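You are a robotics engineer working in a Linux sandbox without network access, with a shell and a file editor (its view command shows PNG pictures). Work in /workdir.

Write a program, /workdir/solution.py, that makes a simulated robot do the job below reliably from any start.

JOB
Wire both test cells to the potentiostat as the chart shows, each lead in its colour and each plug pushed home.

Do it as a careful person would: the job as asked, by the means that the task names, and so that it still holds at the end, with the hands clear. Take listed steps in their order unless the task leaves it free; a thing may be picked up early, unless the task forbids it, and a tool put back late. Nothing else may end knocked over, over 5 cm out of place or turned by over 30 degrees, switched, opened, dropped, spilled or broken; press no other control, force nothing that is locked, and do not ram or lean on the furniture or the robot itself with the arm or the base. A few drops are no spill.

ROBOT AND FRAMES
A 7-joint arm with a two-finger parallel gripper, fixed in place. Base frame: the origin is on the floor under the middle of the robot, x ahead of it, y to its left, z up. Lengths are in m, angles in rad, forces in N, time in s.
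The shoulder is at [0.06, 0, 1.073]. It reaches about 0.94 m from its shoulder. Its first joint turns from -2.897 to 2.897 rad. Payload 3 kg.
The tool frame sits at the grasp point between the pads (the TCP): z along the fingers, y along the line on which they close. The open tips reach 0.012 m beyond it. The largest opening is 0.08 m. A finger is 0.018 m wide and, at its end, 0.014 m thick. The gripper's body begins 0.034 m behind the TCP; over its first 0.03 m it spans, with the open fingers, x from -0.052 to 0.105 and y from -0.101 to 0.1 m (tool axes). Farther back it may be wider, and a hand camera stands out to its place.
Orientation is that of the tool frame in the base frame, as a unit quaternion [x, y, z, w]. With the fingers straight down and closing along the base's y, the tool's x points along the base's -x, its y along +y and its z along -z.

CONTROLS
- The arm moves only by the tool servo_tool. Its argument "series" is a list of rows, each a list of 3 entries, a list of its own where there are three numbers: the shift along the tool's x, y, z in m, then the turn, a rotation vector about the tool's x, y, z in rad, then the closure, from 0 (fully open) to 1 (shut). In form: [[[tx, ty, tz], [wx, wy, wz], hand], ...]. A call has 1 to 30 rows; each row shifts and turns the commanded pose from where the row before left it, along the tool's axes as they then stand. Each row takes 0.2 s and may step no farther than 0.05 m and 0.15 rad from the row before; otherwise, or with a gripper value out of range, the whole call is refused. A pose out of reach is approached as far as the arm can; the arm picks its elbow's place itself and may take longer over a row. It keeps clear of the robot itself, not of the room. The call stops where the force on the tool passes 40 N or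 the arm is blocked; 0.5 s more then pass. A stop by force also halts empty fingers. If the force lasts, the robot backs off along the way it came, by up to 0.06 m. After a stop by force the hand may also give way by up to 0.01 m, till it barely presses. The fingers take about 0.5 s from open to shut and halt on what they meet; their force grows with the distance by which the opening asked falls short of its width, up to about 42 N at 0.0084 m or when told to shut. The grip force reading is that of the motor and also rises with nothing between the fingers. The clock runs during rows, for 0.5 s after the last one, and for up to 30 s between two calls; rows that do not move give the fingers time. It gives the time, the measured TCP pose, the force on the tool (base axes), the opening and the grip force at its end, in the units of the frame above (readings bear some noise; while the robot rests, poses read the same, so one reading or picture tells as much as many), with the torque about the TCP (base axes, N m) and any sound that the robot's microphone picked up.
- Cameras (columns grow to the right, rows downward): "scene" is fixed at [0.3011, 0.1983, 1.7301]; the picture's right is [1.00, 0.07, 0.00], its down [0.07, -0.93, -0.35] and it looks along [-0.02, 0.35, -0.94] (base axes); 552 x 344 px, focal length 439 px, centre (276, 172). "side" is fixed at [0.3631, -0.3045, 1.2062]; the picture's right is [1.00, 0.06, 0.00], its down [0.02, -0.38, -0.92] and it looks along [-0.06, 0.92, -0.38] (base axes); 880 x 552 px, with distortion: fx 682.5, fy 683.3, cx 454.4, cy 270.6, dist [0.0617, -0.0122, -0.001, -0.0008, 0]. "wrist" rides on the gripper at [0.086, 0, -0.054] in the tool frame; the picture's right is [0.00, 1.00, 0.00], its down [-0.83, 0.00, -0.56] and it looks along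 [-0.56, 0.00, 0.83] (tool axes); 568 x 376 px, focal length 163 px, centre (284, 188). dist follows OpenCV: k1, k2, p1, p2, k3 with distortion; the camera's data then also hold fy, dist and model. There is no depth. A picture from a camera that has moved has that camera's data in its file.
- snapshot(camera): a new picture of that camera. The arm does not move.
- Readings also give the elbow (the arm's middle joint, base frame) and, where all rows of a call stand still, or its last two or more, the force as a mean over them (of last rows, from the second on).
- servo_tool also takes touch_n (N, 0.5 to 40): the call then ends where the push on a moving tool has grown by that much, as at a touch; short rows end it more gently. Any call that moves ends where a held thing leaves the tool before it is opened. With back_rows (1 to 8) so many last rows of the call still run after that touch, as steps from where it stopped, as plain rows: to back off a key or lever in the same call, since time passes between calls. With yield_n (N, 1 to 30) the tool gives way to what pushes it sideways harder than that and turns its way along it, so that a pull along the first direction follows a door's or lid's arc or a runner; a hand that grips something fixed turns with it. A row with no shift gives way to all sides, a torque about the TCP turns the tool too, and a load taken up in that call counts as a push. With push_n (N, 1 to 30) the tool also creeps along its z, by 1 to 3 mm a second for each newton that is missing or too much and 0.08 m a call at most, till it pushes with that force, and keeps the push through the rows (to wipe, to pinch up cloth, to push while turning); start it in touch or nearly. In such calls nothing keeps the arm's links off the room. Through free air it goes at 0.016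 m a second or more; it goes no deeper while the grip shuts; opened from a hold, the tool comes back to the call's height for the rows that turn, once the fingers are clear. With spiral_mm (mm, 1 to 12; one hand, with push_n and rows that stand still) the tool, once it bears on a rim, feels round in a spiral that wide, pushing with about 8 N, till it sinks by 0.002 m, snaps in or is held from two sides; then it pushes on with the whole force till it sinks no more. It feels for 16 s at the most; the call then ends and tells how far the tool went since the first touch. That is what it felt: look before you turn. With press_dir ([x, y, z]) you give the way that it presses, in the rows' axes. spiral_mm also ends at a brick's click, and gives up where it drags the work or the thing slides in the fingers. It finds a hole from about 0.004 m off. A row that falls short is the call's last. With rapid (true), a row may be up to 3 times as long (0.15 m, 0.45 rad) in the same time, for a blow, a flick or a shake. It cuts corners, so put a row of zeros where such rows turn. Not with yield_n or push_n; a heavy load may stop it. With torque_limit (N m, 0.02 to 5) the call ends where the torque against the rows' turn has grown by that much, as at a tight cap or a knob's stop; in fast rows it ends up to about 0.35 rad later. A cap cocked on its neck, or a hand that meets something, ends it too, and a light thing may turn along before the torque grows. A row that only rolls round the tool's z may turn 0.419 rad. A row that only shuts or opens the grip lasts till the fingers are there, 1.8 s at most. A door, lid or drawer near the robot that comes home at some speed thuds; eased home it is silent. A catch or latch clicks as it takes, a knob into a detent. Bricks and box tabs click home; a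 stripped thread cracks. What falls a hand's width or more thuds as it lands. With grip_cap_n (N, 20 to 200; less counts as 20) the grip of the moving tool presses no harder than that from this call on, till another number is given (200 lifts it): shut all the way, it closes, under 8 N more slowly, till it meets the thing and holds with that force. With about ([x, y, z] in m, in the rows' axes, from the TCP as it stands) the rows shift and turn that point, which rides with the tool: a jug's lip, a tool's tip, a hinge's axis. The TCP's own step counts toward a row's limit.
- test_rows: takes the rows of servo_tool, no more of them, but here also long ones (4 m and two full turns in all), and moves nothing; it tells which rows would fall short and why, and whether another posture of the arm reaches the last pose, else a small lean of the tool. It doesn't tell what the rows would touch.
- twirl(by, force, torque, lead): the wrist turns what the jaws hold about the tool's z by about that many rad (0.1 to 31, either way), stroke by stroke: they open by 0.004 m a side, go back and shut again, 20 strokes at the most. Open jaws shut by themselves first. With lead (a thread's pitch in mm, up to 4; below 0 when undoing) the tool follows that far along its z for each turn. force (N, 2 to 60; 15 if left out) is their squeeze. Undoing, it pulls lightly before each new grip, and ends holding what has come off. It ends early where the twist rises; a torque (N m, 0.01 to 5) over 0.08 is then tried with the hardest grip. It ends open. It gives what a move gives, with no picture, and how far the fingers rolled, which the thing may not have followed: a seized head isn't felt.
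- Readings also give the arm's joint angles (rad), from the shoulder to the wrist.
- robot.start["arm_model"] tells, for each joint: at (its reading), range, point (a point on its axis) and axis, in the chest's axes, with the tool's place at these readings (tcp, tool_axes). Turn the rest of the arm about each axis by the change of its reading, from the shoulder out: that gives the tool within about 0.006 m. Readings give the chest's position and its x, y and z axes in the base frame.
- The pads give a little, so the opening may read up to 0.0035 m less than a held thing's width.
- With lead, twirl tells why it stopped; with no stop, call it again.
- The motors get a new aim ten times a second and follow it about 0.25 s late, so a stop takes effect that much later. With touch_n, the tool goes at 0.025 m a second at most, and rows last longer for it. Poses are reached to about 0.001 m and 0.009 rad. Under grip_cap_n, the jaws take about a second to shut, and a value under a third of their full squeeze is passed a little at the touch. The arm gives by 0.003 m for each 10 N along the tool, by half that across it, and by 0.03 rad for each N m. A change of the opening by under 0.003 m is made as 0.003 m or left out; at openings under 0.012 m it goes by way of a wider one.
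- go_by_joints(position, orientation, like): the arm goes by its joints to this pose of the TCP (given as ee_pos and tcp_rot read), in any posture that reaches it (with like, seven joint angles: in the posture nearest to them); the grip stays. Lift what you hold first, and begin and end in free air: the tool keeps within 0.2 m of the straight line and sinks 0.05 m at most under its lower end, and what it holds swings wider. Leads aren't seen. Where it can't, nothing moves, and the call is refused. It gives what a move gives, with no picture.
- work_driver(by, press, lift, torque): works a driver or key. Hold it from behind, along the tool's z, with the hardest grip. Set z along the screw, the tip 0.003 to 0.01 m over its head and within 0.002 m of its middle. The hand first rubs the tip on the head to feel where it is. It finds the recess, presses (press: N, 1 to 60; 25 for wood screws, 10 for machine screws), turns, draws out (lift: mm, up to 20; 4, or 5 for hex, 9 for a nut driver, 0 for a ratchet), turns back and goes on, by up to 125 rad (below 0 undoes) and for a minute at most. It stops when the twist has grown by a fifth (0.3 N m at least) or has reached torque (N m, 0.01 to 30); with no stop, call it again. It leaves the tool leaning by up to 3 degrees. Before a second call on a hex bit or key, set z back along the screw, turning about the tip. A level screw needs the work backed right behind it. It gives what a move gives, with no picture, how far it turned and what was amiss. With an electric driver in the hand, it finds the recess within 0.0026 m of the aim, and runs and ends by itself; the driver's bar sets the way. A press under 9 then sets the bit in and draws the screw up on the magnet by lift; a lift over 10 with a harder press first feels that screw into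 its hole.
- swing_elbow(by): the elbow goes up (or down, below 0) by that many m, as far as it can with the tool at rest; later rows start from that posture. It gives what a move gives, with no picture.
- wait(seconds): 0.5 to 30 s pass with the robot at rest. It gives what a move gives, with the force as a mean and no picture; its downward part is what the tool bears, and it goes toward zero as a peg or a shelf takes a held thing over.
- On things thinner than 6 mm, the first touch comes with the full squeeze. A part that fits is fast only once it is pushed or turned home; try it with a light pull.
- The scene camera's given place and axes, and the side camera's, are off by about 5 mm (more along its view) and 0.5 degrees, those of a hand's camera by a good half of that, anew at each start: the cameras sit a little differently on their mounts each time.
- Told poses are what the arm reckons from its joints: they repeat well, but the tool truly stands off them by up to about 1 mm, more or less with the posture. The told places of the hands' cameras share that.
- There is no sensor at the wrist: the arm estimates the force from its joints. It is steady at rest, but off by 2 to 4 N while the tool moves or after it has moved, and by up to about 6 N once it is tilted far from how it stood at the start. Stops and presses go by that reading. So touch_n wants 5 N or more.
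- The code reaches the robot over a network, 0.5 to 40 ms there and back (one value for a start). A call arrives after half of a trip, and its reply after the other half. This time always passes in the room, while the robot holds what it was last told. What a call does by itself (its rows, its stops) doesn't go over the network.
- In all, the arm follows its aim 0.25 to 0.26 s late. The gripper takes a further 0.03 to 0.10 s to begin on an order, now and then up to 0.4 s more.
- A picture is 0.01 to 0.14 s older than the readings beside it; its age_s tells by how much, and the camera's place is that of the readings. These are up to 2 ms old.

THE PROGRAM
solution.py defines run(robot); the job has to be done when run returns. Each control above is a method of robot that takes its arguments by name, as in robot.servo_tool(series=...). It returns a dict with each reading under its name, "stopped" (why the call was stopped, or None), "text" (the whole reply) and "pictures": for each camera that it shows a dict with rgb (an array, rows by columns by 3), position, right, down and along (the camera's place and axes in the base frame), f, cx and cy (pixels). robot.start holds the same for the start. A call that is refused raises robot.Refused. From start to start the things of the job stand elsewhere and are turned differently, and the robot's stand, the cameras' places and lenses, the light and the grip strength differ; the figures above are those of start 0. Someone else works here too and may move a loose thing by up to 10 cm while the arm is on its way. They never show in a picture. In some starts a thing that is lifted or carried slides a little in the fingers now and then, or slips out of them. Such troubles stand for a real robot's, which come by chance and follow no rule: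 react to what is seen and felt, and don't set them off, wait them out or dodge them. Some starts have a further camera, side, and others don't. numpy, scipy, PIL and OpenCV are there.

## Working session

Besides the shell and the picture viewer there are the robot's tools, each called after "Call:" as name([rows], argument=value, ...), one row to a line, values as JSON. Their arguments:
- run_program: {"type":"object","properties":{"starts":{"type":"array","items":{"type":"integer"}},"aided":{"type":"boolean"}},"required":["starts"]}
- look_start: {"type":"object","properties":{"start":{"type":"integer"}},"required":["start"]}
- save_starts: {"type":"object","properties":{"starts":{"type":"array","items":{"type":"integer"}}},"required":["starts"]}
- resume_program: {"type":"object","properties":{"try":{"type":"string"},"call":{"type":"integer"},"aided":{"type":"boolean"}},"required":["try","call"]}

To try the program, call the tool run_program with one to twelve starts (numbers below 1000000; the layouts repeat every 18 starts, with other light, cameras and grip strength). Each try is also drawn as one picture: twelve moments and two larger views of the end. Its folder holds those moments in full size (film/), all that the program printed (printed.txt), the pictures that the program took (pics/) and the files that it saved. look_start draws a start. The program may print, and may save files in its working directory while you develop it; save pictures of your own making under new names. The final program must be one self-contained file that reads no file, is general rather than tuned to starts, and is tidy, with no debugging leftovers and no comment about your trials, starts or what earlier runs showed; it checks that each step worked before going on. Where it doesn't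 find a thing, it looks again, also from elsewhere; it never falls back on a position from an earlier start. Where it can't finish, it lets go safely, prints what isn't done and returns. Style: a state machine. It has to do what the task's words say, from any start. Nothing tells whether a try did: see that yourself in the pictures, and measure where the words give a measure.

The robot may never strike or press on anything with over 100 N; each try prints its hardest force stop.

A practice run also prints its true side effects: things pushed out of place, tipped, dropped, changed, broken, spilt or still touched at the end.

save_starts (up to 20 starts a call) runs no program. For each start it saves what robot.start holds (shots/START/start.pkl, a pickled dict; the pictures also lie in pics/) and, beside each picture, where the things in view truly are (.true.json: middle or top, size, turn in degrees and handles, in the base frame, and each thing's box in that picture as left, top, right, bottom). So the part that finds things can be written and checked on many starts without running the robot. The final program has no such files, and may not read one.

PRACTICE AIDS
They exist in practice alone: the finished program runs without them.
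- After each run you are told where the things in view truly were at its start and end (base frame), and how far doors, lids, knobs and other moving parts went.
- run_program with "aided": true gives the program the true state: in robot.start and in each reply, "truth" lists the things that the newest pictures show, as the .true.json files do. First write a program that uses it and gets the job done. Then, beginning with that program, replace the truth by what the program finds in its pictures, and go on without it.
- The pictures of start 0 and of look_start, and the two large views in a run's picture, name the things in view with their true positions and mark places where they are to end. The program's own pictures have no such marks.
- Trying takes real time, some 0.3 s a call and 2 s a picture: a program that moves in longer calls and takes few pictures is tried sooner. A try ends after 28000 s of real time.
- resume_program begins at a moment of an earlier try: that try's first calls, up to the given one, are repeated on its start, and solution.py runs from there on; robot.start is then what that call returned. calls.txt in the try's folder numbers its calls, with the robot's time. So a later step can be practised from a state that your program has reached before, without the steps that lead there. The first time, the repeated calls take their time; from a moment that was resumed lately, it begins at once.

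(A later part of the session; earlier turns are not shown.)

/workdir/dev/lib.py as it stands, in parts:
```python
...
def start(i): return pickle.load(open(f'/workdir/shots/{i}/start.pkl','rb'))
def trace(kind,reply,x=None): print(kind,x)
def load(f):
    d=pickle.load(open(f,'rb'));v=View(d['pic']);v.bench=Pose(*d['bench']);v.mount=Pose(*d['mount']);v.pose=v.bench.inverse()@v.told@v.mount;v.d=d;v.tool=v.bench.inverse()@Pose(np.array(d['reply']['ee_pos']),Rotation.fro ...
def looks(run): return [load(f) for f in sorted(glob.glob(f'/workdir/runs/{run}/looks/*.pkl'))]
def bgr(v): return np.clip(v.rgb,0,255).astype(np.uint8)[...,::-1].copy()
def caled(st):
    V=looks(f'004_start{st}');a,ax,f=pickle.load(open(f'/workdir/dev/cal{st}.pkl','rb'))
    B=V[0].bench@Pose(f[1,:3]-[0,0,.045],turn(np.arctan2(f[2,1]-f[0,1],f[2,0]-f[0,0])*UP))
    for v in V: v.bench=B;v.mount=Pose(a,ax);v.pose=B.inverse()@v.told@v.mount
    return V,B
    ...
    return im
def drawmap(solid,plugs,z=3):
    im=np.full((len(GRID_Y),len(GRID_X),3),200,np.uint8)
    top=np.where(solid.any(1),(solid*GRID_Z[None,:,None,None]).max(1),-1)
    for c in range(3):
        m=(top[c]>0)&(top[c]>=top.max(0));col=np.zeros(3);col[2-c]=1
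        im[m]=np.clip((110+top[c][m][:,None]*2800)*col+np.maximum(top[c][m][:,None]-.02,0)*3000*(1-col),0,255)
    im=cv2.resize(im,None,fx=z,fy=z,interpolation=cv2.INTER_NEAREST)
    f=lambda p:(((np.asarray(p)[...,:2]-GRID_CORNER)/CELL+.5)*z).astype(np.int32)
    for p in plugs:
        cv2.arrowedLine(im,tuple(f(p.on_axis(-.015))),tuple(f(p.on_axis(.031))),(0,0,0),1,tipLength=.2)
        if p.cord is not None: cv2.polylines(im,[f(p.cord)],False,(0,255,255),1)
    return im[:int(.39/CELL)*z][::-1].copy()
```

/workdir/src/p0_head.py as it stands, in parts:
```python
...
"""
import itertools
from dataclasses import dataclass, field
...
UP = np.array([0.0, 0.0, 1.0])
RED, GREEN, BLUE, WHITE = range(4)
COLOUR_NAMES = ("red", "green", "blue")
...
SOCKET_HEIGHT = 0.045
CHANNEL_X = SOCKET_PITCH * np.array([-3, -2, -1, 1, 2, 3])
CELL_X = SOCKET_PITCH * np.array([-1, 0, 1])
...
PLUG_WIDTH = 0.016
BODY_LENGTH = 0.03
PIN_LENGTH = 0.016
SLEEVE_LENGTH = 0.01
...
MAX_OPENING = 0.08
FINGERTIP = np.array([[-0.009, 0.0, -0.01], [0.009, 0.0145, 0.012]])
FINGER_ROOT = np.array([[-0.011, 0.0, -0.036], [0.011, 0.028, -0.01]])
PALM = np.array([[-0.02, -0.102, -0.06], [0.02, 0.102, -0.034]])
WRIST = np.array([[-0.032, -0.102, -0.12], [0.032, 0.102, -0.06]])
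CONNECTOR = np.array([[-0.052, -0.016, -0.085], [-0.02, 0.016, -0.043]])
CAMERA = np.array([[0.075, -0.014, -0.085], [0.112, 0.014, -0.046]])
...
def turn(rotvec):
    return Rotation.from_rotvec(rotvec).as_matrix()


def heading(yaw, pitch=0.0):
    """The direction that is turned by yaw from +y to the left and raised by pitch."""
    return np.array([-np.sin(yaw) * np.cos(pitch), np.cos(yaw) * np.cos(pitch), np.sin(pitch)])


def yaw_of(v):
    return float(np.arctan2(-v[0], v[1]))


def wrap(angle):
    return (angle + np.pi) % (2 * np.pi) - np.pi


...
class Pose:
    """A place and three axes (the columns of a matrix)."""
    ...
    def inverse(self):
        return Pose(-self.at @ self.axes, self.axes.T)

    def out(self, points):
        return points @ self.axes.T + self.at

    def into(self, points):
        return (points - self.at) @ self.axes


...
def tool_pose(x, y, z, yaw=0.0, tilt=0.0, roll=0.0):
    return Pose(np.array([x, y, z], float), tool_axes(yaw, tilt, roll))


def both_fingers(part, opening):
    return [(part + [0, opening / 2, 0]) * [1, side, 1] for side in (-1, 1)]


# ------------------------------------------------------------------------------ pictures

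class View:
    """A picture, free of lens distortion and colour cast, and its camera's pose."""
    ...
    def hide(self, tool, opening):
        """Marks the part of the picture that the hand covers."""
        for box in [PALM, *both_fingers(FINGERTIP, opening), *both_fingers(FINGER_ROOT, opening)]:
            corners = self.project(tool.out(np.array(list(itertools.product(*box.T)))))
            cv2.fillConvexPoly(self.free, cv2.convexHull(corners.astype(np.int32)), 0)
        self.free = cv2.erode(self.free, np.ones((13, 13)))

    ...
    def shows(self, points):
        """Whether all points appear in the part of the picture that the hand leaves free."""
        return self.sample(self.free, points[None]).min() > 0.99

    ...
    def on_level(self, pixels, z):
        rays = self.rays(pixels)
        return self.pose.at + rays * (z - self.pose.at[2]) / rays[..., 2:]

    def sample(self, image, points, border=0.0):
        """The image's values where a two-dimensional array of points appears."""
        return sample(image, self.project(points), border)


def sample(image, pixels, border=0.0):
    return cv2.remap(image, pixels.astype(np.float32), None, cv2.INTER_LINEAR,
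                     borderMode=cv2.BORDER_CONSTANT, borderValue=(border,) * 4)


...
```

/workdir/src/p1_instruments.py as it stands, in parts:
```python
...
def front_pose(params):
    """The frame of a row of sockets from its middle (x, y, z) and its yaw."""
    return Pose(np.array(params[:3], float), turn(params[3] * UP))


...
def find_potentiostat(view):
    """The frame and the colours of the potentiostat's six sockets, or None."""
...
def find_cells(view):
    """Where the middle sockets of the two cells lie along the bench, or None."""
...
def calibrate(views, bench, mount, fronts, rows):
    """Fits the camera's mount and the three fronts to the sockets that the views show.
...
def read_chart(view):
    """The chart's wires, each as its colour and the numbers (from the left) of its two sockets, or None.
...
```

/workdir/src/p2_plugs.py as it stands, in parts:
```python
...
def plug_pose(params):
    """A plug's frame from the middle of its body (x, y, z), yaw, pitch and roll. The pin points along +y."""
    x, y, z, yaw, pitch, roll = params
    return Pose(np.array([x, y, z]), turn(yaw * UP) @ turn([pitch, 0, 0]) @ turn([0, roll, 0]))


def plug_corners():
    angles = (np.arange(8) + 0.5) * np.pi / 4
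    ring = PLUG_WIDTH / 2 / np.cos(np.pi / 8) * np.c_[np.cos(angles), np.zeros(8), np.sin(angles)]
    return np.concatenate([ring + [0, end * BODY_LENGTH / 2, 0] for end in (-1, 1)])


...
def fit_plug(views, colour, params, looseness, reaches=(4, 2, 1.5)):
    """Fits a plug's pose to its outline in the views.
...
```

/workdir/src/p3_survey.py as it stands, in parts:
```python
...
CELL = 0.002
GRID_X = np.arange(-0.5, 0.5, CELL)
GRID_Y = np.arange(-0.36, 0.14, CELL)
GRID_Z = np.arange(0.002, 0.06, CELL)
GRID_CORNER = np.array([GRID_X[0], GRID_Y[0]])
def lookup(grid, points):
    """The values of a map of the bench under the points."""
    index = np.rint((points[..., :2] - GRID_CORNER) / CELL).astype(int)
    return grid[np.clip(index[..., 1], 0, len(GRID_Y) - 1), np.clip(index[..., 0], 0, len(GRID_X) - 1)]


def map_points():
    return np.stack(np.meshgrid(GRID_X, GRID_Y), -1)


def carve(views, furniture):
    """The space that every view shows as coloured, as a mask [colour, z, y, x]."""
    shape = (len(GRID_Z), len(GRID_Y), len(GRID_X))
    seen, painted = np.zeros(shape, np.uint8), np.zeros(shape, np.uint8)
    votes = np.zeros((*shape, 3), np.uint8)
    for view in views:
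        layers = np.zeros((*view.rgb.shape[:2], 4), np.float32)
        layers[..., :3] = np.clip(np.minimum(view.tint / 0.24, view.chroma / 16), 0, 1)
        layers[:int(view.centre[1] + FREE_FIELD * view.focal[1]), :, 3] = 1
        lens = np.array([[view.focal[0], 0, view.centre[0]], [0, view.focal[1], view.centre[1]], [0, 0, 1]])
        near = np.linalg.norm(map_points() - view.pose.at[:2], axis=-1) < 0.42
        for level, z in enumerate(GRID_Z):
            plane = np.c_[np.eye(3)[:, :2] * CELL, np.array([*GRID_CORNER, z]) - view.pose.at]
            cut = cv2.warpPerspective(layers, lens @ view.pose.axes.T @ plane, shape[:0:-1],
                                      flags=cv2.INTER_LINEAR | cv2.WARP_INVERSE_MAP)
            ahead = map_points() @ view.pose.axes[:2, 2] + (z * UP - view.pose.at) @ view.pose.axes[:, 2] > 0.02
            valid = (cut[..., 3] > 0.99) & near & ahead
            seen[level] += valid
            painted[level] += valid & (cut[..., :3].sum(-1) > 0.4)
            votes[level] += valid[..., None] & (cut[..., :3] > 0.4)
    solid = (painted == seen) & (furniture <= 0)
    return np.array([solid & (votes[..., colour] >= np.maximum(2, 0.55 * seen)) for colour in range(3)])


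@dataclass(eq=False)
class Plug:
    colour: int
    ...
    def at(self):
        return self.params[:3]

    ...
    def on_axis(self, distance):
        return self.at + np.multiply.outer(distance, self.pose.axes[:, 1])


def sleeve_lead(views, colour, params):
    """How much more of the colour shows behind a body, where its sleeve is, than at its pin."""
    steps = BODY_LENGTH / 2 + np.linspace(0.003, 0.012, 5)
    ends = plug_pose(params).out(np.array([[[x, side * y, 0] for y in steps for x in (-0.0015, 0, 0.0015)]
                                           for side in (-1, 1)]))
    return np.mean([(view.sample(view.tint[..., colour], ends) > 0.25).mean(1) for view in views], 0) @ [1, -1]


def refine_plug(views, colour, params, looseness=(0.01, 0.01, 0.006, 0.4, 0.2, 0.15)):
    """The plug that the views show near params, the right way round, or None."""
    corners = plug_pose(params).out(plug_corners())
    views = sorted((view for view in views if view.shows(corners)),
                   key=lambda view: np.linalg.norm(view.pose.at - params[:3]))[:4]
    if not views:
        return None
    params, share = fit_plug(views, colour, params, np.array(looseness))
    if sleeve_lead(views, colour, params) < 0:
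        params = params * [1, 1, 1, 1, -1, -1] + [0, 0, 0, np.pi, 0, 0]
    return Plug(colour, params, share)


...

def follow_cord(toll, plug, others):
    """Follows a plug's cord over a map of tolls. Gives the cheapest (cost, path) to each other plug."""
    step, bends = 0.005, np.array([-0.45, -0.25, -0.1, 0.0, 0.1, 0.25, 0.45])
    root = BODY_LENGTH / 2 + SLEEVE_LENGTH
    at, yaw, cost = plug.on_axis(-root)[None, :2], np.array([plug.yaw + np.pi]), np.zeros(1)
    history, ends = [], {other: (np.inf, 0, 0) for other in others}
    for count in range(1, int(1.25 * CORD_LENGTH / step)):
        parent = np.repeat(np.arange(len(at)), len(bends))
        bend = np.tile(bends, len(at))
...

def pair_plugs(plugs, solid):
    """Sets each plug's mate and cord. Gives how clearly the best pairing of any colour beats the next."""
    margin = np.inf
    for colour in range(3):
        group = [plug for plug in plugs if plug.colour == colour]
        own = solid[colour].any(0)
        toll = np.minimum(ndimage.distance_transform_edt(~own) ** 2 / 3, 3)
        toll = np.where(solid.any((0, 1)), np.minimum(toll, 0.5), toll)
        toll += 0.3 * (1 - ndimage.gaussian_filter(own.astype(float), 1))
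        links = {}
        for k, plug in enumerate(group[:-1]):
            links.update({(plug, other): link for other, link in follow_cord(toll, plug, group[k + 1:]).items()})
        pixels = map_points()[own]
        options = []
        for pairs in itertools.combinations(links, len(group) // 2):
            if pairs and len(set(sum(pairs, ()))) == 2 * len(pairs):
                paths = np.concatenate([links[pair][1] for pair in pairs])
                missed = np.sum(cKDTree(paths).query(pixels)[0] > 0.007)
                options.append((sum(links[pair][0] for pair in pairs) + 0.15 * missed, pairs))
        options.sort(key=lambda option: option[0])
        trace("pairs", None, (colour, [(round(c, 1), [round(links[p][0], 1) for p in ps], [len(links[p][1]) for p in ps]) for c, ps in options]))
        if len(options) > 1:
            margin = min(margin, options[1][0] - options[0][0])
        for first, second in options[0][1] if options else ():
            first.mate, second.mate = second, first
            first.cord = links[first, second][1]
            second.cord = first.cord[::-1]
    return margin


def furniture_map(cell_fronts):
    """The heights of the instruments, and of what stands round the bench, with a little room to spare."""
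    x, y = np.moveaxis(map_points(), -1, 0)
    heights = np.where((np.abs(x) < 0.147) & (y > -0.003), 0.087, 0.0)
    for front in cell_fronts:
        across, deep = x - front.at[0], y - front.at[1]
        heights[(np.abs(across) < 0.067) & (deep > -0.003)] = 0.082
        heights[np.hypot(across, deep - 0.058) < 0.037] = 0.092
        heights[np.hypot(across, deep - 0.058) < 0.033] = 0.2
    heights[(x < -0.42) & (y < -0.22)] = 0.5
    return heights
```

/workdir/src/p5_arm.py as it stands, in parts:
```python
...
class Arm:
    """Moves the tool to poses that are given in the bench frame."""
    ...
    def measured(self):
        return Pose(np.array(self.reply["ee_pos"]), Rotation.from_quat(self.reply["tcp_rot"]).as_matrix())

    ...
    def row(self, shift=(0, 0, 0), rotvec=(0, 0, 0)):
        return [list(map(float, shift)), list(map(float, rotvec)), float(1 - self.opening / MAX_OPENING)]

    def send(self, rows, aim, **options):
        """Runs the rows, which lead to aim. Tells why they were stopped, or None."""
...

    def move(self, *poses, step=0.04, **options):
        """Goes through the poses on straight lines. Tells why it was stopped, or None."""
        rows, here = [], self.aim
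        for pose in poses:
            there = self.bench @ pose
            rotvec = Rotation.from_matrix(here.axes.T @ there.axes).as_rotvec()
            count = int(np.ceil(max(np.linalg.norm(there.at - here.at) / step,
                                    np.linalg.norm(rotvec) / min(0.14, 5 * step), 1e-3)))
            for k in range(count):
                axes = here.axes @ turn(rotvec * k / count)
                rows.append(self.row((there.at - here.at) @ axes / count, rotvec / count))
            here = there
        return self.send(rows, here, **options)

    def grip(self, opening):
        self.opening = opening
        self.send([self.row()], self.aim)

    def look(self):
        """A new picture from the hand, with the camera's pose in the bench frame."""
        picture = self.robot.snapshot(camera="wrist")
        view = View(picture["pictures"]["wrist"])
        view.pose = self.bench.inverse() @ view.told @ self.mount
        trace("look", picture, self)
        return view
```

```bash
cd /workdir; python - <<'E'
p='src/p3_survey.py';s=open(p).read()
a=s.index('def carve(');b=s.index('@dataclass(eq=False)\nclass Plug')
s=s[:a]+'''class Hull:
    """The space before the instruments that every view shows as coloured."""

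    def __init__(self):
        shape = (len(GRID_Z), np.sum(GRID_Y < -0.003), len(GRID_X))
        self.views = []
        self.seen = np.zeros(shape, np.uint8)
        self.empty = np.zeros(shape, bool)
        self.votes = np.zeros((*shape, 3), np.uint8)

    def add(self, view):
        self.views.append(view)
        paint = np.clip(np.minimum(view.tint / 0.24, view.chroma / 16), 0, 1)
        if view.pose.at[2] < 0.18:
            paint = cv2.dilate(paint, cv2.getStructuringElement(cv2.MORPH_CROSS, (3, 3)))
        layers = np.dstack([paint, view.free])
        lens = np.array([[view.focal[0], 0, view.centre[0]], [0, view.focal[1], view.centre[1]], [0, 0, 1]])
        floor = map_points()[:self.seen.shape[1]] - view.pose.at[:2]
        near = np.linalg.norm(floor, axis=-1) < 2 * view.pose.at[2]
        depth = floor @ view.pose.axes[:2, 2]
        for level, z in enumerate(GRID_Z):
            plane = np.c_[np.eye(3)[:, :2] * CELL, np.array([*GRID_CORNER, z]) - view.pose.at]
            cut = cv2.warpPerspective(layers, lens @ view.pose.axes.T @ plane, near.shape[::-1],
                                      flags=cv2.INTER_LINEAR | cv2.WARP_INVERSE_MAP)
            valid = (cut[..., 3] > 0.99) & near & (depth + plane[2, 2] * view.pose.axes[2, 2] > 0.02)
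            self.seen[level] += valid
            self.empty[level] |= valid & (cut[..., 0] + cut[..., 1] + cut[..., 2] < 0.4)
            self.votes[level] += valid[..., None] & (cut[..., :3] > 0.4)

    def points(self, colour):
        index = np.argwhere(self.solid(colour))
        return np.c_[GRID_X[index[:, 2]], GRID_Y[index[:, 1]], GRID_Z[index[:, 0]]]

    def solid(self, colour):
        """A mask [z, y, x] of the space that has the colour."""
        votes = self.votes[..., colour]
        return ~self.empty & (votes >= 2) & (2 * votes > self.seen)


@dataclass(eq=False)
class Socket:
    name: str
    colour: int
    home: np.ndarray
    partner: object = None


'''+s[b:]
a=s.index('def refine_plug(');b=s.index('def follow_cord(')
s=s[:a]+'''def refine_plug(views, colour, params, looseness=(0.01, 0.01, 0.006, 0.4, 0.2, 0.05)):
    """The plug that the nearest views show about params, or None."""
    corners = plug_pose(params).out(plug_corners())
    views = sorted((view for view in views if view.shows(corners)),
                   key=lambda view: np.linalg.norm(view.pose.at - params[:3]))[:4]
    return Plug(colour, *fit_plug(views, colour, params, np.array(looseness))) if views else None


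def find_plugs(hull, colour, sockets):
    """The plugs of a colour: the thick parts of its space whose outline is that of a plug."""
    solid, points = hull.solid(colour), hull.points(colour)
    thickness = ndimage.uniform_filter(solid.astype(np.float32), (5, 7, 7), mode="constant")[solid]
    left, plugs = thickness > 0.62, []
    for _ in range(14):
        if not left.any():
            break
        seed = np.argmax(thickness * left)
        middle = points[seed]
        for _ in range(3):
            body = points[(np.linalg.norm(points - middle, axis=1) < 0.017) & (thickness > 0.5)]
            middle = body.mean(0)
        left[seed] = False
        left &= np.linalg.norm(points - middle, axis=1) > 0.012
        socket = min(sockets, key=lambda socket: np.linalg.norm(socket.home[:3] - middle))
        if (np.abs(socket.home[:3] - middle) < [0.006, 0.018, 0.007]).all():
            guess = np.array([socket.home[0], middle[1] + 0.002, *socket.home[2:]])
            plug = refine_plug(hull.views, colour, guess, (0.002, 0.01, 0.001, 0.05, 0.05, 0.3))
        else:
            socket, yaws = None, np.arange(0, np.pi, 0.1)
            inside = [np.sum((np.abs((body - middle) @ turn(yaw * UP))[:, :2] < [0.006, 0.017]).all(1)) for yaw in yaws]
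            plug = refine_plug(hull.views, colour, np.array([*middle, yaws[np.argmax(inside)], 0, 0]))
            if plug and sleeve_lead(hull.views, colour, plug.params) < 0:
                plug.params = plug.params * [1, 1, 1, 1, -1, -1] + [0, 0, 0, np.pi, 0, 0]
        trace("cand", None, (colour, middle, plug and (plug.params, round(plug.share, 2))))
        if plug and plug.share > (0.15 if socket else 0.3):
            plug.socket = socket
            plugs.append(plug)
            left &= (np.abs(plug.pose.into(points)) > [0.011, 0.022, 0.03]).any(1)
    plugs.sort(key=lambda plug: (plug.socket is None, -plug.share))
    return [plug for k, plug in enumerate(plugs)
            if all(np.linalg.norm(plug.at - other.at) > 0.014 for other in plugs[:k])][:4]


'''+s[b:]
s=s.replace('''    return np.mean([(view.sample(view.tint[..., colour], ends) > 0.25).mean(1) for view in views], 0) @ [1, -1]''','''    return sum((view.sample(view.tint[..., colour], ends) > 0.25).mean(1) @ [1, -1]
               for view in views if view.shows(ends.reshape(-1, 3)))''')
a=s.index('def pair_plugs(');b=s.index('def furniture_map(')
s=s[:a]+'''def pair_plugs(plugs, hull):
    """Sets the mate and cord of each of the plugs, which are of one colour.

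    Gives how clearly this pairing beats the next best.
    """
    own = hull.solid(plugs[0].colour).any(0)
    toll = np.minimum(ndimage.distance_transform_edt(~own) ** 2 / 3, 3)
    unknown = (hull.seen[1] < 2) | ((~hull.empty & (hull.seen >= 2)).any(0))
    toll = np.where(unknown, np.minimum(toll, 0.5), toll) + 0.3 * (1 - ndimage.gaussian_filter(own.astype(float), 1))
    toll = np.pad(toll, ((0, len(GRID_Y) - len(toll)), (0, 0)), constant_values=3)
    links = {}
    for k, plug in enumerate(plugs[:-1]):
        links.update({(plug, other): link for other, link in follow_cord(toll, plug, plugs[k + 1:]).items()})
    pixels = map_points()[:len(own)][own]
    options = []
    for pairs in itertools.combinations(links, len(plugs) // 2):
        if len(set(sum(pairs, ()))) == 2 * len(pairs):
            paths = np.concatenate([links[pair][1] for pair in pairs])
            missed = np.sum(cKDTree(paths).query(pixels)[0] > 0.007)
            options.append((sum(links[pair][0] for pair in pairs) + 0.15 * missed, pairs))
    options.sort(key=lambda option: option[0])
    trace("pairs", None, (plugs[0].colour, [(round(float(c), 1), [round(float(links[p][0]), 1) for p in ps], [len(links[p][1]) for p in ps]) for c, ps in options]))
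    for first, second in options[0][1]:
        first.mate, second.mate = second, first
        first.cord = links[first, second][1]
        second.cord = first.cord[::-1]
    return options[1][0] - options[0][0] if len(options) > 1 else np.inf


'''+s[b:]
s=s.replace('GRID_X = np.arange(-0.5, 0.5, CELL)','GRID_X = np.arange(-0.46, 0.52, CELL)').replace('GRID_Y = np.arange(-0.36, 0.14, CELL)','GRID_Y = np.arange(-0.38, 0.14, CELL)').replace('GRID_Z = np.arange(0.002, 0.06, CELL)','GRID_Z = np.arange(0.002, 0.075, CELL)')
s=s.replace("across, deep = x - front.at[0], y - front.at[1]","across, deep = x - front.at[0], y - front.at[1]")
open(p,'w').write(s)

p='src/p5_arm.py';s=open(p).read()
s=s.replace('''        view.pose = self.bench.inverse() @ view.told @ self.mount
''','''        view.pose = self.bench.inverse() @ view.told @ self.mount
        view.hide(self.pose, self.gap)
''')
a=s.index('    def move(');b=s.index('    def grip(')
s=s[:a]+'''    def rows_through(self, poses, step, swing):
        rows, here = [], self.aim
        for pose in poses:
            there = self.bench @ pose
            rotvec = Rotation.from_matrix(here.axes.T @ there.axes).as_rotvec()
            count = int(np.ceil(max(np.linalg.norm(there.at - here.at) / step, np.linalg.norm(rotvec) / swing, 1e-3)))
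            for k in range(count):
                axes = here.axes @ turn(rotvec * k / count)
                rows.append(self.row((there.at - here.at) @ axes / count, rotvec / count))
            here = there
        return rows

    def move(self, *poses, step=0.04, **options):
        """Goes through the poses on straight lines. Tells whether it got there."""
        aim = self.bench @ poses[-1]
        stopped = self.send(self.rows_through(poses, step, 0.14), aim, **options)
        return not stopped and np.linalg.norm(self.measured().at - aim.at) < 0.004

    def reaches(self, *poses):
        """Whether the arm could go through the poses from where it stands."""
        answer = self.robot.test_rows(series=self.rows_through(poses, 1.0, 2.0))
        trace("test", None, answer["text"][:150])
        return "would fall short" not in answer

'''+s[b:]
s=s.replace('''    def grip(self, opening):
        self.opening = opening
        self.send([self.row()], self.aim)
''','''    def grip(self, opening):
        self.opening = opening
        self.send([self.row()], self.aim)

    def push(self, direction, force, **options):
        """Presses along the direction. Tells whether a click was heard."""
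        axis = (direction @ self.pose.axes).tolist()
        self.send([self.row()] * 5, self.aim, push_n=force, press_dir=axis, **options)
        self.aim = self.measured()
        return "snap" in str(self.reply.get("heard", ""))
''')
open(p,'w').write(s)
E
cat > src/p4_plan.py <<'E'

# ------------------------------------------------------------------------------ planning

SHOULDER = np.array([0.06, 0.0, 1.073])
LET_GO_OPENING = 0.026


def box_points(box, spacing):
    """Points all over the faces of a box."""
    ticks = [np.linspace(a, b, int(np.ceil(abs(b - a) / spacing)) + 1) for a, b in box.T]
    points = np.stack(np.meshgrid(*ticks), -1).reshape(-1, 3)
    return points[np.isclose(points[:, None], box).any((1, 2))]


@functools.cache
def hand_points(opening):
    """Points on the fingers, on the rest of the hand, and in the space that the fingertips sweep as they shut."""
    fingers = [box_points(box, 0.003) for part in (FINGERTIP, FINGER_ROOT) for box in both_fingers(part, opening)]
    body = [box_points(box, 0.006) for box in (PALM, CONNECTOR, CAMERA)] + [box_points(WRIST, 0.012)]
    left, right = both_fingers(FINGERTIP, opening)
    swept = np.array([np.minimum(*left), np.maximum(*right)])
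    return np.concatenate(fingers), np.concatenate(body), box_points(swept, 0.002)


def height_map(points):
    heights = np.zeros((len(GRID_Y), len(GRID_X)))
    index = np.rint((points[:, :2] - GRID_CORNER) / CELL).astype(int)
    inside = ((index >= 0) & (index < heights.shape[::-1])).all(1)
    np.maximum.at(heights, tuple(index[inside].T[::-1]), points[inside, 2])
    return heights


def widen(heights, cells):
    return cv2.dilate(heights, cv2.getStructuringElement(cv2.MORPH_ELLIPSE, (2 * cells + 1,) * 2))


def plug_points(pose):
    half = PLUG_WIDTH / 2
    body = np.array([[-half, -BODY_LENGTH / 2, 0], [half, BODY_LENGTH / 2, half]])
    spine = np.array([[-0.002, -BODY_LENGTH / 2 - SLEEVE_LENGTH, 0], [0.002, BODY_LENGTH / 2 + PIN_LENGTH, 0.003]])
    level = Pose(pose.at, plug_pose([0, 0, 0, yaw_of(pose.axes[:, 1]), np.arcsin(pose.axes[2, 1]), 0]).axes)
    return level.out(np.concatenate([box_points(body, 0.0015), box_points(spine, 0.0015)]))


def overlap(heights, points):
    """How deep the points reach under a map of heights."""
    return max(0.0, np.max(lookup(heights, points) - points[:, 2]))


@dataclass(frozen=True)
class Hold:
    """How the hand takes a plug, seen from the plug."""
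    lean: float         # the fingers' tilt towards the pin
    along: float        # the grasp point's shift towards the pin
    raised: float       # the fingertips' height over the plug's underside
    opening: float = LET_GO_OPENING
    twist: float = 0.0  # the hand's yaw, which the plug takes on as the fingers shut

    def tool(self, params, roll=0.0):
        up = FINGERTIP[1] @ [np.sin(self.lean), 0, np.cos(self.lean)] + self.raised - PLUG_WIDTH / 2
        plug = plug_pose([*params[:3], params[3] + self.twist, params[4], roll])
        return plug @ tool_pose(0, self.along, up, tilt=self.lean)

    def shut(self):
        return Hold(self.lean, self.along, self.raised)


class Surroundings:
    """What is in the hand's way, apart from the one plug that it is to move."""

    def __init__(self, furniture, plugs, cords, plug, shoulder):
        others = [plug_points(other.pose) for other in plugs if other is not plug]
        rigid = np.maximum(furniture, height_map(np.concatenate(others)) if others else 0)
        self.rigid = widen(rigid, 1)
        self.near_rigid = [widen(rigid, cells) for cells in (2, 3, 5)]
        local = plug.pose.into(cords)
        radius = np.hypot(local[:, 0], local[:, 2] / 1.3)
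        own = (np.abs(local[:, 1]) < BODY_LENGTH / 2 + 0.003) & (radius < PLUG_WIDTH / 2 + 0.003)
        own |= (local[:, 1] < 0) & (local[:, 1] > -0.035) & (radius < 0.007)
        self.cords = height_map(cords[~own])
        self.shoulder = shoulder

    def strain(self, tool):
        """A cost that grows as the arm nears the end of its reach, or its wrist the end of its turn."""
        back = self.shoulder - tool.at
        along = -back @ tool.axes[:, 2]
        stretch = np.hypot(along - 0.207, np.linalg.norm(back + along * tool.axes[:, 2]) - 0.088)
        off_middle = abs(wrap(yaw_of(-tool.axes[:, 0]) - yaw_of(-back) - 0.84))
        if stretch > 0.716 or off_middle > 2.75:
            return np.inf
        return 150 * max(0, stretch - 0.695) + 10 * max(0, off_middle - 2.5)

    def cost(self, tool, opening):
        """The cost of standing there. It is infinite where the hand would hit something or cannot get."""
        strain = self.strain(tool)
        if strain == np.inf:
            return strain
        fingers, body, _ = hand_points(opening)
        hand = tool.out(np.concatenate([fingers, body]))
        hand[len(fingers):, 2] -= 0.004
        if overlap(self.rigid, hand) > 0:
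            return np.inf
        return (strain + sum(0.5 * (overlap(heights, hand) > 0) for heights in self.near_rigid)
                + 40 * overlap(self.cords, hand))

    def catch(self, tool, opening):
        """How deep cords lie in the way of the fingers as they shut."""
        return overlap(self.cords, tool.out(hand_points(opening)[2]))


def entry(surroundings, hold, socket):
    """The cost and the hand's roll of the best way to stand at the socket."""
    return min((surroundings.cost(hold.tool(socket.home, roll), LET_GO_OPENING) + 3 * abs(roll), roll)
               for roll in (0.0, 0.15, -0.15, 0.3, -0.3))


@dataclass
class Move:
    cost: float
    plug: Plug
    socket: Socket
    hold: Hold
    roll: float


def plan_moves(surroundings, plug, socket):
    """The ways to take the plug to the socket, the best first."""
    moves = []
    for lean, along in itertools.product((0.25, 0.35, 0.15, 0.45), (-0.003, -0.007, -0.011)):
        at_socket, roll = entry(surroundings, Hold(lean, along, 0.0015), socket)
        if at_socket == np.inf:
            continue
        for raised, (opening, twist) in itertools.product((0.0015, 0.0045), (
                (0.03, 0), (0.023, 0), (0.034, 0.2), (0.034, -0.2), (0.04, 0.4), (0.04, -0.4))):
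            hold = Hold(lean, along, raised, opening, twist)
            tool = hold.tool(plug.params)
            cost = (at_socket + surroundings.cost(tool, opening) + 3 * abs(lean - 0.27) - 100 * (along + 0.003)
                    + 150 * (raised - 0.0015) + 0.4 * (opening < 0.025) + 4 * abs(twist))
            if cost < np.inf:
                moves.append(Move(cost + 400 * surroundings.catch(tool, opening), plug, socket, hold, roll))
    return sorted(moves, key=lambda move: move.cost)


def open_tasks(plugs, sockets):
    """The (plug, socket) pairs that could be joined next."""
    tasks = []
    for colour in range(3):
        own = [plug for plug in plugs if plug.colour == colour]
        taken = {plug.socket for plug in own}
        half_done = [(plug, plug.mate.socket.partner) for plug in own if not plug.socket and plug.mate
                     and plug.mate.socket and plug.mate.socket.partner not in taken]
        leads = sorted(((plug, plug.mate) for plug in own if plug.mate and not plug.socket and not plug.mate.socket
                        and plug.at[0] < plug.mate.at[0]), key=lambda lead: lead[0].at[0] + lead[1].at[0])
        wires = [(socket, socket.partner) for socket in sockets if socket.colour == colour
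                 and socket.home[0] < socket.partner.home[0] and not {socket, socket.partner} & taken]
        tasks += half_done
        if len(leads) == len(wires):
            for lead, wire in zip(leads, wires):
                tasks += zip(lead, wire)
    return tasks
E
cat > src/p6_job.py <<'E'

# ----------------------------------------------------------------------------------- job

BENCH_LEVEL = 0.735     # roughly; the pictures tell it exactly
CARRY_HEIGHT = 0.07
SURVEY_POSES = [tool_pose(-0.28, -0.21, 0.15), tool_pose(-0.19, -0.08, 0.2, tilt=-0.2), tool_pose(0, -0.21, 0.15),
                tool_pose(0.19, -0.08, 0.2, tilt=-0.2), tool_pose(0.3, -0.21, 0.15)]
CALIBRATION_POSES = [
    tool_pose(-0.17, -0.08, 0.13, 0, 0.3), tool_pose(-0.17, -0.07, 0.14, 0.6, 0.3),
    tool_pose(-0.1, -0.07, 0.14, -0.6, 0.3), tool_pose(0, -0.06, 0.14, 0, 0, 0.3),
    tool_pose(0, -0.06, 0.13, 0, 0.55, -0.3), tool_pose(0.1, -0.07, 0.14, 0.6, 0.3),
    tool_pose(0.17, -0.07, 0.14, -0.6, 0.3), tool_pose(0.17, -0.08, 0.13, 0, 0.3)]


def lifted(pose, height):
    return Pose(pose.at + height * UP, pose.axes)


class Job:
    """The state machine. Each state is a method that gives the next state, or None at the end."""

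    def __init__(self, robot):
        self.robot = robot
        self.arm = Arm(robot)
        self.sockets, self.plugs = [], []
        self.furniture = self.hull = self.move = self.held = None
        self.setbacks = 0

    def run(self):
        state = self.locate
        while state:
            trace("STATE", None, state.__name__)
            state = state()

    def setback(self, what):
        print(what)
        trace("SETBACK", None, what)
        self.setbacks += 1
        return self.survey if self.setbacks < MAX_SETBACKS else self.give_up

    # Finding the instruments.

    def set_bench(self, front):
        """Puts the bench frame under a front that is given in the present bench frame."""
        self.arm.bench = self.arm.bench @ Pose(front.at - SOCKET_HEIGHT * UP, front.axes)

    def locate(self):
        """Finds the potentiostat roughly, in the first pictures or from places round the robot."""
        pictures = self.robot.start["pictures"]
        scene = View(pictures["scene"])
        bearing = yaw_of(scene.on_level(scene.centre, BENCH_LEVEL) - SHOULDER)
        views = [View(pictures[name]) for name in ("wrist", "side", "scene") if name in pictures]
        for offset in (0, -0.35, 0.35, -0.7, None):
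            for view in views:
                found = find_potentiostat(view)
                if found:
                    self.set_bench(found[0])
                    return self.study
            if offset is not None:
                lookout = SHOULDER + 0.48 * heading(bearing + offset)
                self.arm.move(tool_pose(*lookout, bearing + offset, 0.1))
                views = [self.arm.look()]
        return self.give_up

    def study(self):
        """Reads the chart and measures the sockets."""
        arm = self.arm
        for place in (tool_pose(0, -0.15, 0.26), tool_pose(0, -0.08, 0.25, tilt=0.6), tool_pose(0.05, -0.15, 0.22, tilt=0.2)):
            arm.move(place)
            view = arm.look()
            found = find_potentiostat(view)
            if not found:
                continue
            self.set_bench(found[0])
            view.pose = arm.bench.inverse() @ view.told
            cells, wires = find_cells(view), read_chart(view)
            trace("study", None, (found[0].at, found[1], cells, wires))
            if cells and wires and [min(wire for wire in wires if k in wire[1:])[0] for k in range(3, 9)] == found[1]:
                break
        else:
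            return self.give_up
        views = [view]
        for place in CALIBRATION_POSES:
            arm.move(place)
            views.append(arm.look())
        cell_row = [(x, WHITE) for x in CELL_X]
        rows = [cell_row, list(zip(CHANNEL_X, found[1])), cell_row]
        guesses = [[x, 0, SOCKET_HEIGHT, 0] for x in (cells[0], 0, cells[1])]
        arm.mount, fronts, sound = calibrate(views, arm.bench, arm.mount, guesses, rows)
        if not sound:
            return self.give_up
        middle = front_pose([*fronts[1, :2], fronts[:, 2].mean(), yaw_of(np.cross(UP, fronts[2, :3] - fronts[0, :3]))])
        self.set_bench(middle)
        fronts = [Pose(middle.into(front[:3]) + SOCKET_HEIGHT * UP, np.eye(3)) for front in fronts]
        self.furniture = furniture_map(fronts[::2])
        places = [front.at + [x, -BODY_LENGTH / 2, 0] for front, row in zip(fronts, rows) for x, _ in row]
        self.sockets = [None] * len(places)
        for colour, *ends in wires:
            pair = [Socket(f"{COLOUR_NAMES[colour]} socket {k + 1}", colour, np.r_[places[k], 0, 0, 0]) for k in ends]
            for k, socket, partner in zip(ends, pair, pair[::-1]):
                socket.partner, self.sockets[k] = partner, socket
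        trace("sockets", None, np.array(places)[[1, 5, 10]])
        return self.survey

    # Choosing what to do.

    def survey(self):
        """Looks the bench over for all plugs and cords."""
        arm = self.arm
        arm.opening = MAX_OPENING
        self.hull = Hull()
        for place in SURVEY_POSES[::1 if arm.pose.at[0] < 0 else -1]:
            arm.move(place)
            self.hull.add(arm.look())
        self.plugs = []
        for colour in range(3):
            plugs = find_plugs(self.hull, colour, self.sockets)
            if len(plugs) >= 2:
                pair_plugs(plugs, self.hull)
            self.plugs += plugs
        trace("survey", None, self)
        return self.choose

    def surroundings(self, plug):
        cords = np.concatenate([self.hull.points(colour) for colour in range(3)])
        return Surroundings(self.furniture, self.plugs, cords, plug, self.arm.bench.into(SHOULDER))

    def choose(self):
        """Picks the plug to move next."""
        if sum(plug.socket is not None for plug in self.plugs) == len(self.sockets):
            return self.finish
        options = []
        for plug, socket in open_tasks(self.plugs, self.sockets):
            moves = plan_moves(self.surroundings(plug), plug, socket)
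            trace("task", None, (plug.params, socket.name, moves and (round(moves[0].cost, 2), moves[0].hold, moves[0].roll)))
            if moves:
                far = np.linalg.norm(plug.at - socket.home[:3])
                options.append((moves[0].cost + (-3 if plug.mate.socket else 30 * far), moves[0]))
        if not options:
            return self.setback("No plug can be taken as things lie.")
        self.move = min(options, key=lambda option: option[0])[1]
        return self.inspect

    # Moving one plug.

    def refresh(self, plug, views):
        """Fits the plug anew to close views. Tells whether it is still there."""
        fresh = refine_plug(views, plug.colour, plug.params, (0.003, 0.003, 0.002, 0.1, 0.1, 0.05))
        trace("refresh", None, fresh and (fresh.params - plug.params, round(fresh.share, 2)))
        if not fresh or fresh.share < 0.2:
            return False
        plug.params = fresh.params
        return True

    def inspect(self):
        """Looks at the plug from close by and settles how to take it."""
        arm, plug = self.arm, self.move.plug
        x, y = np.clip(plug.at[0], -0.33, 0.4), min(plug.at[1] + 0.02, -0.06)
        for side in (1, -1) if arm.pose.at[0] > x else (-1, 1):
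            arm.move(tool_pose(x + 0.045 * side + 0.02 * (x < -0.3), y, 0.1, tilt=0.15))
            self.hull.add(arm.look())
        if not self.refresh(plug, self.hull.views[-2:]):
            return self.setback("The plug is no longer where it lay.")
        for move in plan_moves(self.surroundings(plug), plug, self.move.socket)[:8]:
            tool = move.hold.tool(plug.params)
            if arm.reaches(*self.way_to(tool), tool, lifted(tool, 0.05), move.hold.shut().tool(move.socket.home, move.roll)):
                self.move = move
                trace("move", None, (plug.params, move.socket.name, move.cost, move.hold, move.roll))
                return self.take
        return self.setback("The plug is out of reach.")

    def way_to(self, tool):
        """Waypoints to 5 cm over a pose. The hand turns where it cannot meet the instruments."""
        yaw = yaw_of(-tool.axes[:, 0])
        yaw += 2 * np.pi * (yaw < -2.3)
        x, y = tool.at[0], min(tool.at[1], -0.06 - 0.07 * np.sin(min(abs(yaw), np.pi / 2)))
        return [tool_pose(x, y, 0.1, yaw / 2, 0.25), Pose(np.array([x, y, 0.1]), tool.axes), lifted(tool, 0.05)]

    def take(self):
        """Lowers the fingers round the plug and shuts them."""
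        arm, plug, hold = self.arm, self.move.plug, self.move.hold
        arm.opening = max(hold.opening, 0.04)
        arm.move(*self.way_to(hold.tool(plug.params)))
        view = arm.look()
        if not self.refresh(plug, [view]) or not self.refresh(plug, [view, *self.hull.views[-2:]]):
            return self.setback("The plug is no longer where it lay.")
        tool = hold.tool(plug.params)
        arm.opening = hold.opening
        arm.move(lifted(tool, 0.03))
        arm.move(tool, step=0.003, touch_n=7)
        if arm.pose.at[2] > tool.at[2] + 0.003:
            arm.move(lifted(tool, 0.08))
            return self.setback("The fingers met something on their way down.")
        arm.grip(0)
        if abs(arm.gap - HELD_GAP) > 0.0015:
            arm.grip(hold.opening)
            arm.move(lifted(tool, 0.08))
            return self.setback("The fingers did not shut on the plug alone.")
        self.held = hold.shut().tool(np.zeros(6)).inverse()
        return self.carry

    def tool_at(self, at, roll=0.0):
        """Where the tool stands when the held plug points at the fronts, with its middle at a place."""
        return plug_pose([*at, 0, 0, roll]) @ self.held.inverse()

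    def carry(self):
        """Lifts the plug and takes it before its socket."""
        arm, home = self.arm, self.move.socket.home
        above = lifted(arm.pose, CARRY_HEIGHT - self.move.plug.at[2])
        sighting = self.tool_at([home[0], -0.055, CARRY_HEIGHT + 0.005])
        if not arm.move(above, *self.way_to(above)[1:2], sighting, touch_n=12):
            return self.put_down
        return self.sight

    def sight(self):
        """Measures how the plug sits in the fingers."""
        view = self.arm.look()
        view.pose = (self.arm.pose @ self.held).inverse() @ view.pose
        params, share = fit_held_plug(view, self.move.plug.colour)
        trace("held", None, (params, share))
        if share < 0.25:
            return self.put_down
        self.held = self.held @ plug_pose(params)
        return self.insert

    def insert(self):
        """Pushes the plug home."""
        arm, home, roll = self.arm, self.move.socket.home[:3], self.move.roll
        ahead = heading(0)
        arm.move(self.tool_at(home - (PIN_LENGTH + 0.007) * ahead, roll))
        arm.move(self.tool_at(home, roll), step=0.002, touch_n=8)
        trace("touch", None, (arm.pose @ self.held).at - home)
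        clicked = arm.push(ahead, 25, spiral_mm=4)
        trace("pushed", None, (clicked, (arm.pose @ self.held).at - home))
        if not clicked:
            arm.move(self.tool_at(home - 0.04 * ahead, roll))
            return self.put_down
        return self.let_go

    def let_go(self):
        arm = self.arm
        arm.move(self.tool_at(self.move.socket.home[:3], self.move.roll))
        arm.grip(LET_GO_OPENING)
        self.held = None
        arm.move(Pose(arm.pose.out(np.array([0, 0, -0.03])), arm.pose.axes), Pose(arm.pose.at + [0, -0.04, 0.07], arm.pose.axes))
        return self.survey

    def put_down(self):
        arm = self.arm
        x, y, _ = arm.pose.at
        if arm.gap > 0.01:
            arm.move(self.tool_at([x, min(y, -0.09), CARRY_HEIGHT]), self.tool_at([x, min(y, -0.09), 0.01]), touch_n=7)
        arm.grip(0.03)
        self.held = None
        arm.move(lifted(arm.pose, 0.09))
        return self.setback("The plug had to be put down.")

    # The end.

    def finish(self):
        print("All twelve plugs are home.")

    def give_up(self):
        print("The job is not done.")


MAX_SETBACKS = 4
HELD_GAP = 0.0148


def run(robot):
    Job(robot).run()
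E
cat >> src/p2_plugs.py <<'E'

def fit_held_plug(view, colour):
    """How the plug in the fingers is off its expected pose, which is the origin of the view's frame."""
    looseness = np.array([0.0006, 0.004, 0.003, 0.015, 0.15, 0.03])
    fits = [fit_plug([view], colour, [0, along, 0, 0, pitch, 0], looseness, (5, 2, 1.5))
            for along in (0, -0.005, 0.005) for pitch in (0, 0.2, -0.2)]
    return max(fits, key=lambda fit: fit[1] - 5 * abs(fit[0][1]) - 0.2 * abs(fit[0][4]))
E
sed -i 's/^import itertools/import functools\nimport itertools/' src/p0_head.py
cat > dev/trace.py <<'E'

import pickle as _pk, time as _tm, os as _os
np.set_printoptions(precision=4,suppress=True,linewidth=200)
_N=[0];_T0=_tm.time()
def log(*a):
    with open('trace.txt','a') as f: print(*a,file=f)
def drawmap(hull,plugs,z=2):
    S=np.array([hull.solid(c) for c in range(3)])
    im=np.full(S.shape[2:]+(3,),200,np.uint8);im[hull.seen[1]<2]=170
    top=np.where(S.any(1),(S*GRID_Z[None,:,None,None].astype(np.float32)).max(1),-1)
    for c in range(3):
        m=(top[c]>0)&(top[c]>=top.max(0));col=np.zeros(3);col[2-c]=1
        im[m]=np.clip((110+top[c][m][:,None]*4800)*col+np.maximum(top[c][m][:,None]-.02,0)*3000*(1-col),0,255)
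    im=cv2.resize(im,None,fx=z,fy=z,interpolation=cv2.INTER_NEAREST)
    f=lambda p:(((np.asarray(p)[...,:2]-GRID_CORNER)/CELL+.5)*z).astype(np.int32)
    for p in plugs:
        cv2.arrowedLine(im,tuple(f(p.on_axis(-.015))),tuple(f(p.on_axis(.031))),(0,0,0),1,tipLength=.2)
        if p.cord is not None:
            for q in f(p.cord)[::2]: cv2.circle(im,tuple(q),0,(0,255,255),-1)
    return im[::-1].copy()
def trace(kind,reply,x=None):
    if kind=='servo':
        _N[0]+=1
        log(f"  [{_N[0]}] t{reply['time_s']} p{reply['ee_pos']} F{reply['ft_force']} {reply.get('mean force','')} gap{reply['finger_gap']} {reply.get('heard','')} {({k:v for k,v in x.items() if k!='press_dir'}) if x else ''} {(reply['stopped'] or '')[:90]}")
    elif kind=='look':
        _N[0]+=1
        _os.makedirs('looks',exist_ok=True)
        pic=dict(reply['pictures']['wrist']);pic['png']=cv2.imencode('.png',pic.pop('rgb'))[1]
        _pk.dump(dict(pic=pic,truth=reply.get('truth'),bench=(x.bench.at,x.bench.axes),mount=(x.mount.at,x.mount.axes),reply={k:v for k,v in x.reply.items() if k not in('pictures',)}),open(f'looks/{_N[0]:04d}.pkl','wb'))
        log(f'  [{_N[0]}] look')
    elif kind=='survey':
        _os.makedirs('maps',exist_ok=True)
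        cv2.imwrite(f'maps/{_N[0]:04d}.png',drawmap(x.hull,x.plugs))
        log(f'survey [{_N[0]}] real {_tm.time()-_T0:.0f}')
        for p in x.plugs: log('  plug',p.colour,np.r_[p.params[:3],p.yaw,p.params[4:]],round(p.share,2),p.socket and p.socket.name)
    else: log(kind,x)
E
python - <<'E'
p='/workdir/dev/lib.py';s=open(p).read()
s=s[:s.index('def drawmap')]
s=s.replace("def trace(kind,reply,x=None): print(kind,x)","exec(open('/workdir/dev/trace.py').read())\ndef trace(kind,reply,x=None): print(kind,x)")
s=s.replace("d=pickle.load(open(f,'rb'));","d=pickle.load(open(f,'rb'))\n    if 'png' in d['pic']: d['pic']['rgb']=cv2.imdecode(d['pic']['png'],1)\n    ")
open(p,'w').write(s)
E
cat > dev/t7.py <<'E'
from lib import *
import time
V,B=caled(2)
t=time.time();h=Hull()
for v in V[10:]: h.add(v)
print(time.time()-t)
S=[Socket('s',c,np.r_[x,-.015,.045,0,0,0]) for c,x in zip([2,1,0,1,2,0,1,2,0,1,0,2],[-.305,-.265,-.225,-.12,-.08,-.04,.04,.08,.12,.225,.265,.305])]
for a,b in [(2,5),(8,10),(1,3),(6,9),(0,4),(7,11)]: S[a].partner=S[b];S[b].partner=S[a]
P=[]
for c in range(3):
    p=find_plugs(h,c,S);print(time.time()-t);pair_plugs(p,h);P+=p;print(time.time()-t)
F=furniture_map([Pose(np.array([x,0,.045]),np.eye(3)) for x in (-.265,.265)])
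cords=np.concatenate([h.points(c) for c in range(3)])
for p,s in open_tasks(P,S):
    m=plan_moves(Surroundings(F,P,cords,p,B.into(SHOULDER)),p,s);print(p.at,round(p.yaw,2),s.home[0],m and (round(m[0].cost,2),m[0].hold,m[0].roll),round(time.time()-t,1))
cv2.imwrite('a.png',drawmap(h,P))
E
cd dev; python t7.py
```

```text
0.7137002944946289
cand (0, array([-0.336 , -0.0871,  0.012 ]), (array([-0.3376, -0.0834,  0.0099,  0.2182, -0.0679, -0.0621]), np.float64(0.75)))
cand (0, array([-0.2781, -0.0746,  0.0109]), (array([-0.2785, -0.0734,  0.0092,  0.2079, -0.0813, -0.0075]), np.float64(0.63)))
cand (0, array([ 0.177 , -0.07  ,  0.0095]), (array([ 0.177 , -0.0685,  0.0086,  0.2155, -0.018 ,  0.4215]), np.float64(0.65)))
cand (0, array([ 0.2351, -0.0571,  0.0096]), (array([ 0.2355, -0.0553,  0.0085,  0.2099, -0.0372,  0.2148]), np.float64(0.69)))
cand (0, array([-0.335 , -0.0911,  0.0124]), (array([-0.3374, -0.0836,  0.0101,  0.2021, -0.0519, -0.0833]), np.float64(0.72)))
cand (0, array([-0.335 , -0.0912,  0.0124]), (array([-0.3374, -0.0837,  0.0101,  0.1994, -0.0472, -0.0841]), np.float64(0.72)))
cand (0, array([-0.335 , -0.0912,  0.0124]), (array([-0.3374, -0.0836,  0.01  ,  0.2029, -0.0509, -0.0821]), np.float64(0.72)))
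cand (0, array([-0.335 , -0.0911,  0.0124]), (array([-0.3374, -0.0836,  0.0101,  0.1999, -0.0448, -0.0847]), np.float64(0.72)))
cand (0, array([-0.335 , -0.0912,  0.0124]), (array([-0.3374, -0.0836,  0.0101,  0.2032, -0.0497, -0.0855]), np.float64(0.72)))
cand (0, array([-0.335 , -0.0912,  0.0124]), (array([-0.3374, -0.0836,  0.01  ,  0.2   , -0.0471, -0.0836]), np.float64(0.72)))
cand (0, array([-0.335 , -0.0912,  0.0124]), (array([-0.3374, -0.0836,  0.01  ,  0.2032, -0.0462, -0.0855]), np.float64(0.71)))
1.3842222690582275
pairs (0, [(144.4, [5.7, 5.0], [67, 68]), (40637.5, [20648.4, 19859.0], [61, 82]), (48349.5, [26735.4, 21379.8], [61, 7])])
1.8767507076263428
cand (1, array([ 0.244 , -0.19  ,  0.0126]), (array([ 0.245 , -0.1892,  0.0087,  5.9823,  0.0402,  0.0114]), np.float64(0.61)))
cand (1, array([-0.1709, -0.1364,  0.009 ]), (array([-0.1705, -0.1353,  0.0081,  5.9176, -0.0024, -0.0699]), np.float64(0.76)))
cand (1, array([-0.2274, -0.1191,  0.0098]), (array([-0.227 , -0.1173,  0.0089,  5.9023, -0.0165,  0.0547]), np.float64(0.68)))
cand (1, array([ 0.1867, -0.1718,  0.0078]), (array([ 0.1874, -0.1701,  0.0088,  5.96  ,  0.0022,  0.3926]), np.float64(0.4)))
2.1710007190704346
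pairs (1, [(583.9, [8.3, 447.0], [67, 18]), (30005.4, [13321.6, 16557.2], [7, 82]), (30068.2, [18176.9, 11764.7], [7, 82])])
2.677062511444092
cand (2, array([-0.1132, -0.0844,  0.0087]), (array([-0.1131, -0.0846,  0.0086,  0.3533, -0.0189, -0.1651]), np.float64(0.86)))
cand (2, array([ 0.0851, -0.0987,  0.0089]), (array([ 0.0854, -0.0981,  0.0086,  5.7844, -0.0854,  0.03  ]), np.float64(0.52)))
cand (2, array([ 0.0497, -0.078 ,  0.0087]), (array([ 0.0503, -0.0771,  0.0092,  5.7464, -0.0398, -0.0965]), np.float64(0.59)))
cand (2, array([-0.0634, -0.0657,  0.0089]), (array([-0.063 , -0.0652,  0.0082,  0.3331, -0.0243, -0.1939]), np.float64(0.82)))
2.9467997550964355
pairs (2, [(165.2, [7.5, 8.4], [68, 67]), (166.1, [7.9, 9.5], [67, 68]), (341.5, [11.3, 160.0], [70, 70])])
3.474092960357666
[-0.3376 -0.0834  0.0099] 0.22 -0.225 (np.float64(10.14), Hold(lean=0.25, along=-0.011, raised=0.0045, opening=0.03, twist=0), 0.0) 3.7
[-0.2785 -0.0734  0.0092] 0.21 -0.04 (np.float64(9.76), Hold(lean=0.35, along=-0.011, raised=0.0045, opening=0.03, twist=0), 0.0) 3.8
[ 0.177  -0.0685  0.0086] 0.22 0.12 (np.float64(8.06), Hold(lean=0.25, along=-0.011, raised=0.0045, opening=0.03, twist=0), 0.0) 3.9
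[ 0.2355 -0.0553  0.0085] 0.21 0.265 (np.float64(7.34), Hold(lean=0.25, along=-0.011, raised=0.0045, opening=0.03, twist=0), 0.0) 4.1
[-0.227  -0.1173  0.0089] -0.38 -0.265 (np.float64(14.58), Hold(lean=0.15, along=-0.011, raised=0.0045, opening=0.04, twist=-0.4), 0.0) 4.2
[-0.1705 -0.1353  0.0081] -0.37 -0.12 (np.float64(3.05), Hold(lean=0.25, along=-0.011, raised=0.0015, opening=0.034, twist=-0.2), 0.0) 4.3
[ 0.1874 -0.1701  0.0088] -0.32 0.04 (np.float64(9.92), Hold(lean=0.25, along=-0.007, raised=0.0045, opening=0.03, twist=0), 0.0) 4.5
[ 0.245  -0.1892  0.0087] -0.3 0.225 (np.float64(14.93), Hold(lean=0.25, along=-0.011, raised=0.0045, opening=0.03, twist=0), 0.0) 4.6
[-0.1131 -0.0846  0.0086] 0.35 -0.305 (0.86, Hold(lean=0.25, along=-0.011, raised=0.0015, opening=0.03, twist=0), 0.0) 4.8
[-0.063  -0.0652  0.0082] 0.33 -0.08 (np.float64(2.0), Hold(lean=0.25, along=-0.011, raised=0.0015, opening=0.03, twist=0), 0.0) 4.9
[ 0.0503 -0.0771  0.0092] -0.54 0.08 (np.float64(16.49), Hold(lean=0.25, along=-0.011, raised=0.0045, opening=0.023, twist=0), 0.0) 5.0
[ 0.0854 -0.0981  0.0086] -0.5 0.305 (np.float64(15.35), Hold(lean=0.25, along=-0.011, raised=0.0045, opening=0.023, twist=0), 0.0) 5.1
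```

```bash
cd /workdir; sed -i 's/looseness=(0.01, 0.01, 0.006, 0.4, 0.2, 0.05)/looseness=(0.01, 0.01, 0.006, 0.4, 0.2, 0.005)/; s/(0.002, 0.01, 0.001, 0.05, 0.05, 0.3)/(0.002, 0.01, 0.001, 0.05, 0.05, 0.1)/' src/p3_survey.py
sed -i 's/(0.003, 0.003, 0.002, 0.1, 0.1, 0.05)/(0.003, 0.003, 0.002, 0.1, 0.1, 0.005)/' src/p6_job.py
python - <<'E'
p='/workdir/src/p3_survey.py';s=open(p).read()
s=s.replace('''        left[seed] = False
        left &= np.linalg.norm(points - middle, axis=1) > 0.012
''','''        left &= np.minimum(*(np.linalg.norm(points - at, axis=1) for at in (middle, points[seed]))) > 0.012
''')
open(p,'w').write(s)
p='/workdir/src/p4_plan.py';s=open(p).read()
s=s.replace("cost + 400 * surroundings.catch","cost + 100 * surroundings.catch")
open(p,'w').write(s)
E
cat > dev/mk.sh <<'E'
#!/bin/bash
cd /workdir; cat src/p*.py dev/trace.py "$@" > solution.py; python -m pyflakes solution.py 2>/dev/null; python -c "import ast;ast.parse(open('solution.py').read())"
E
dev/mk.sh
```

```text
(no output)
```

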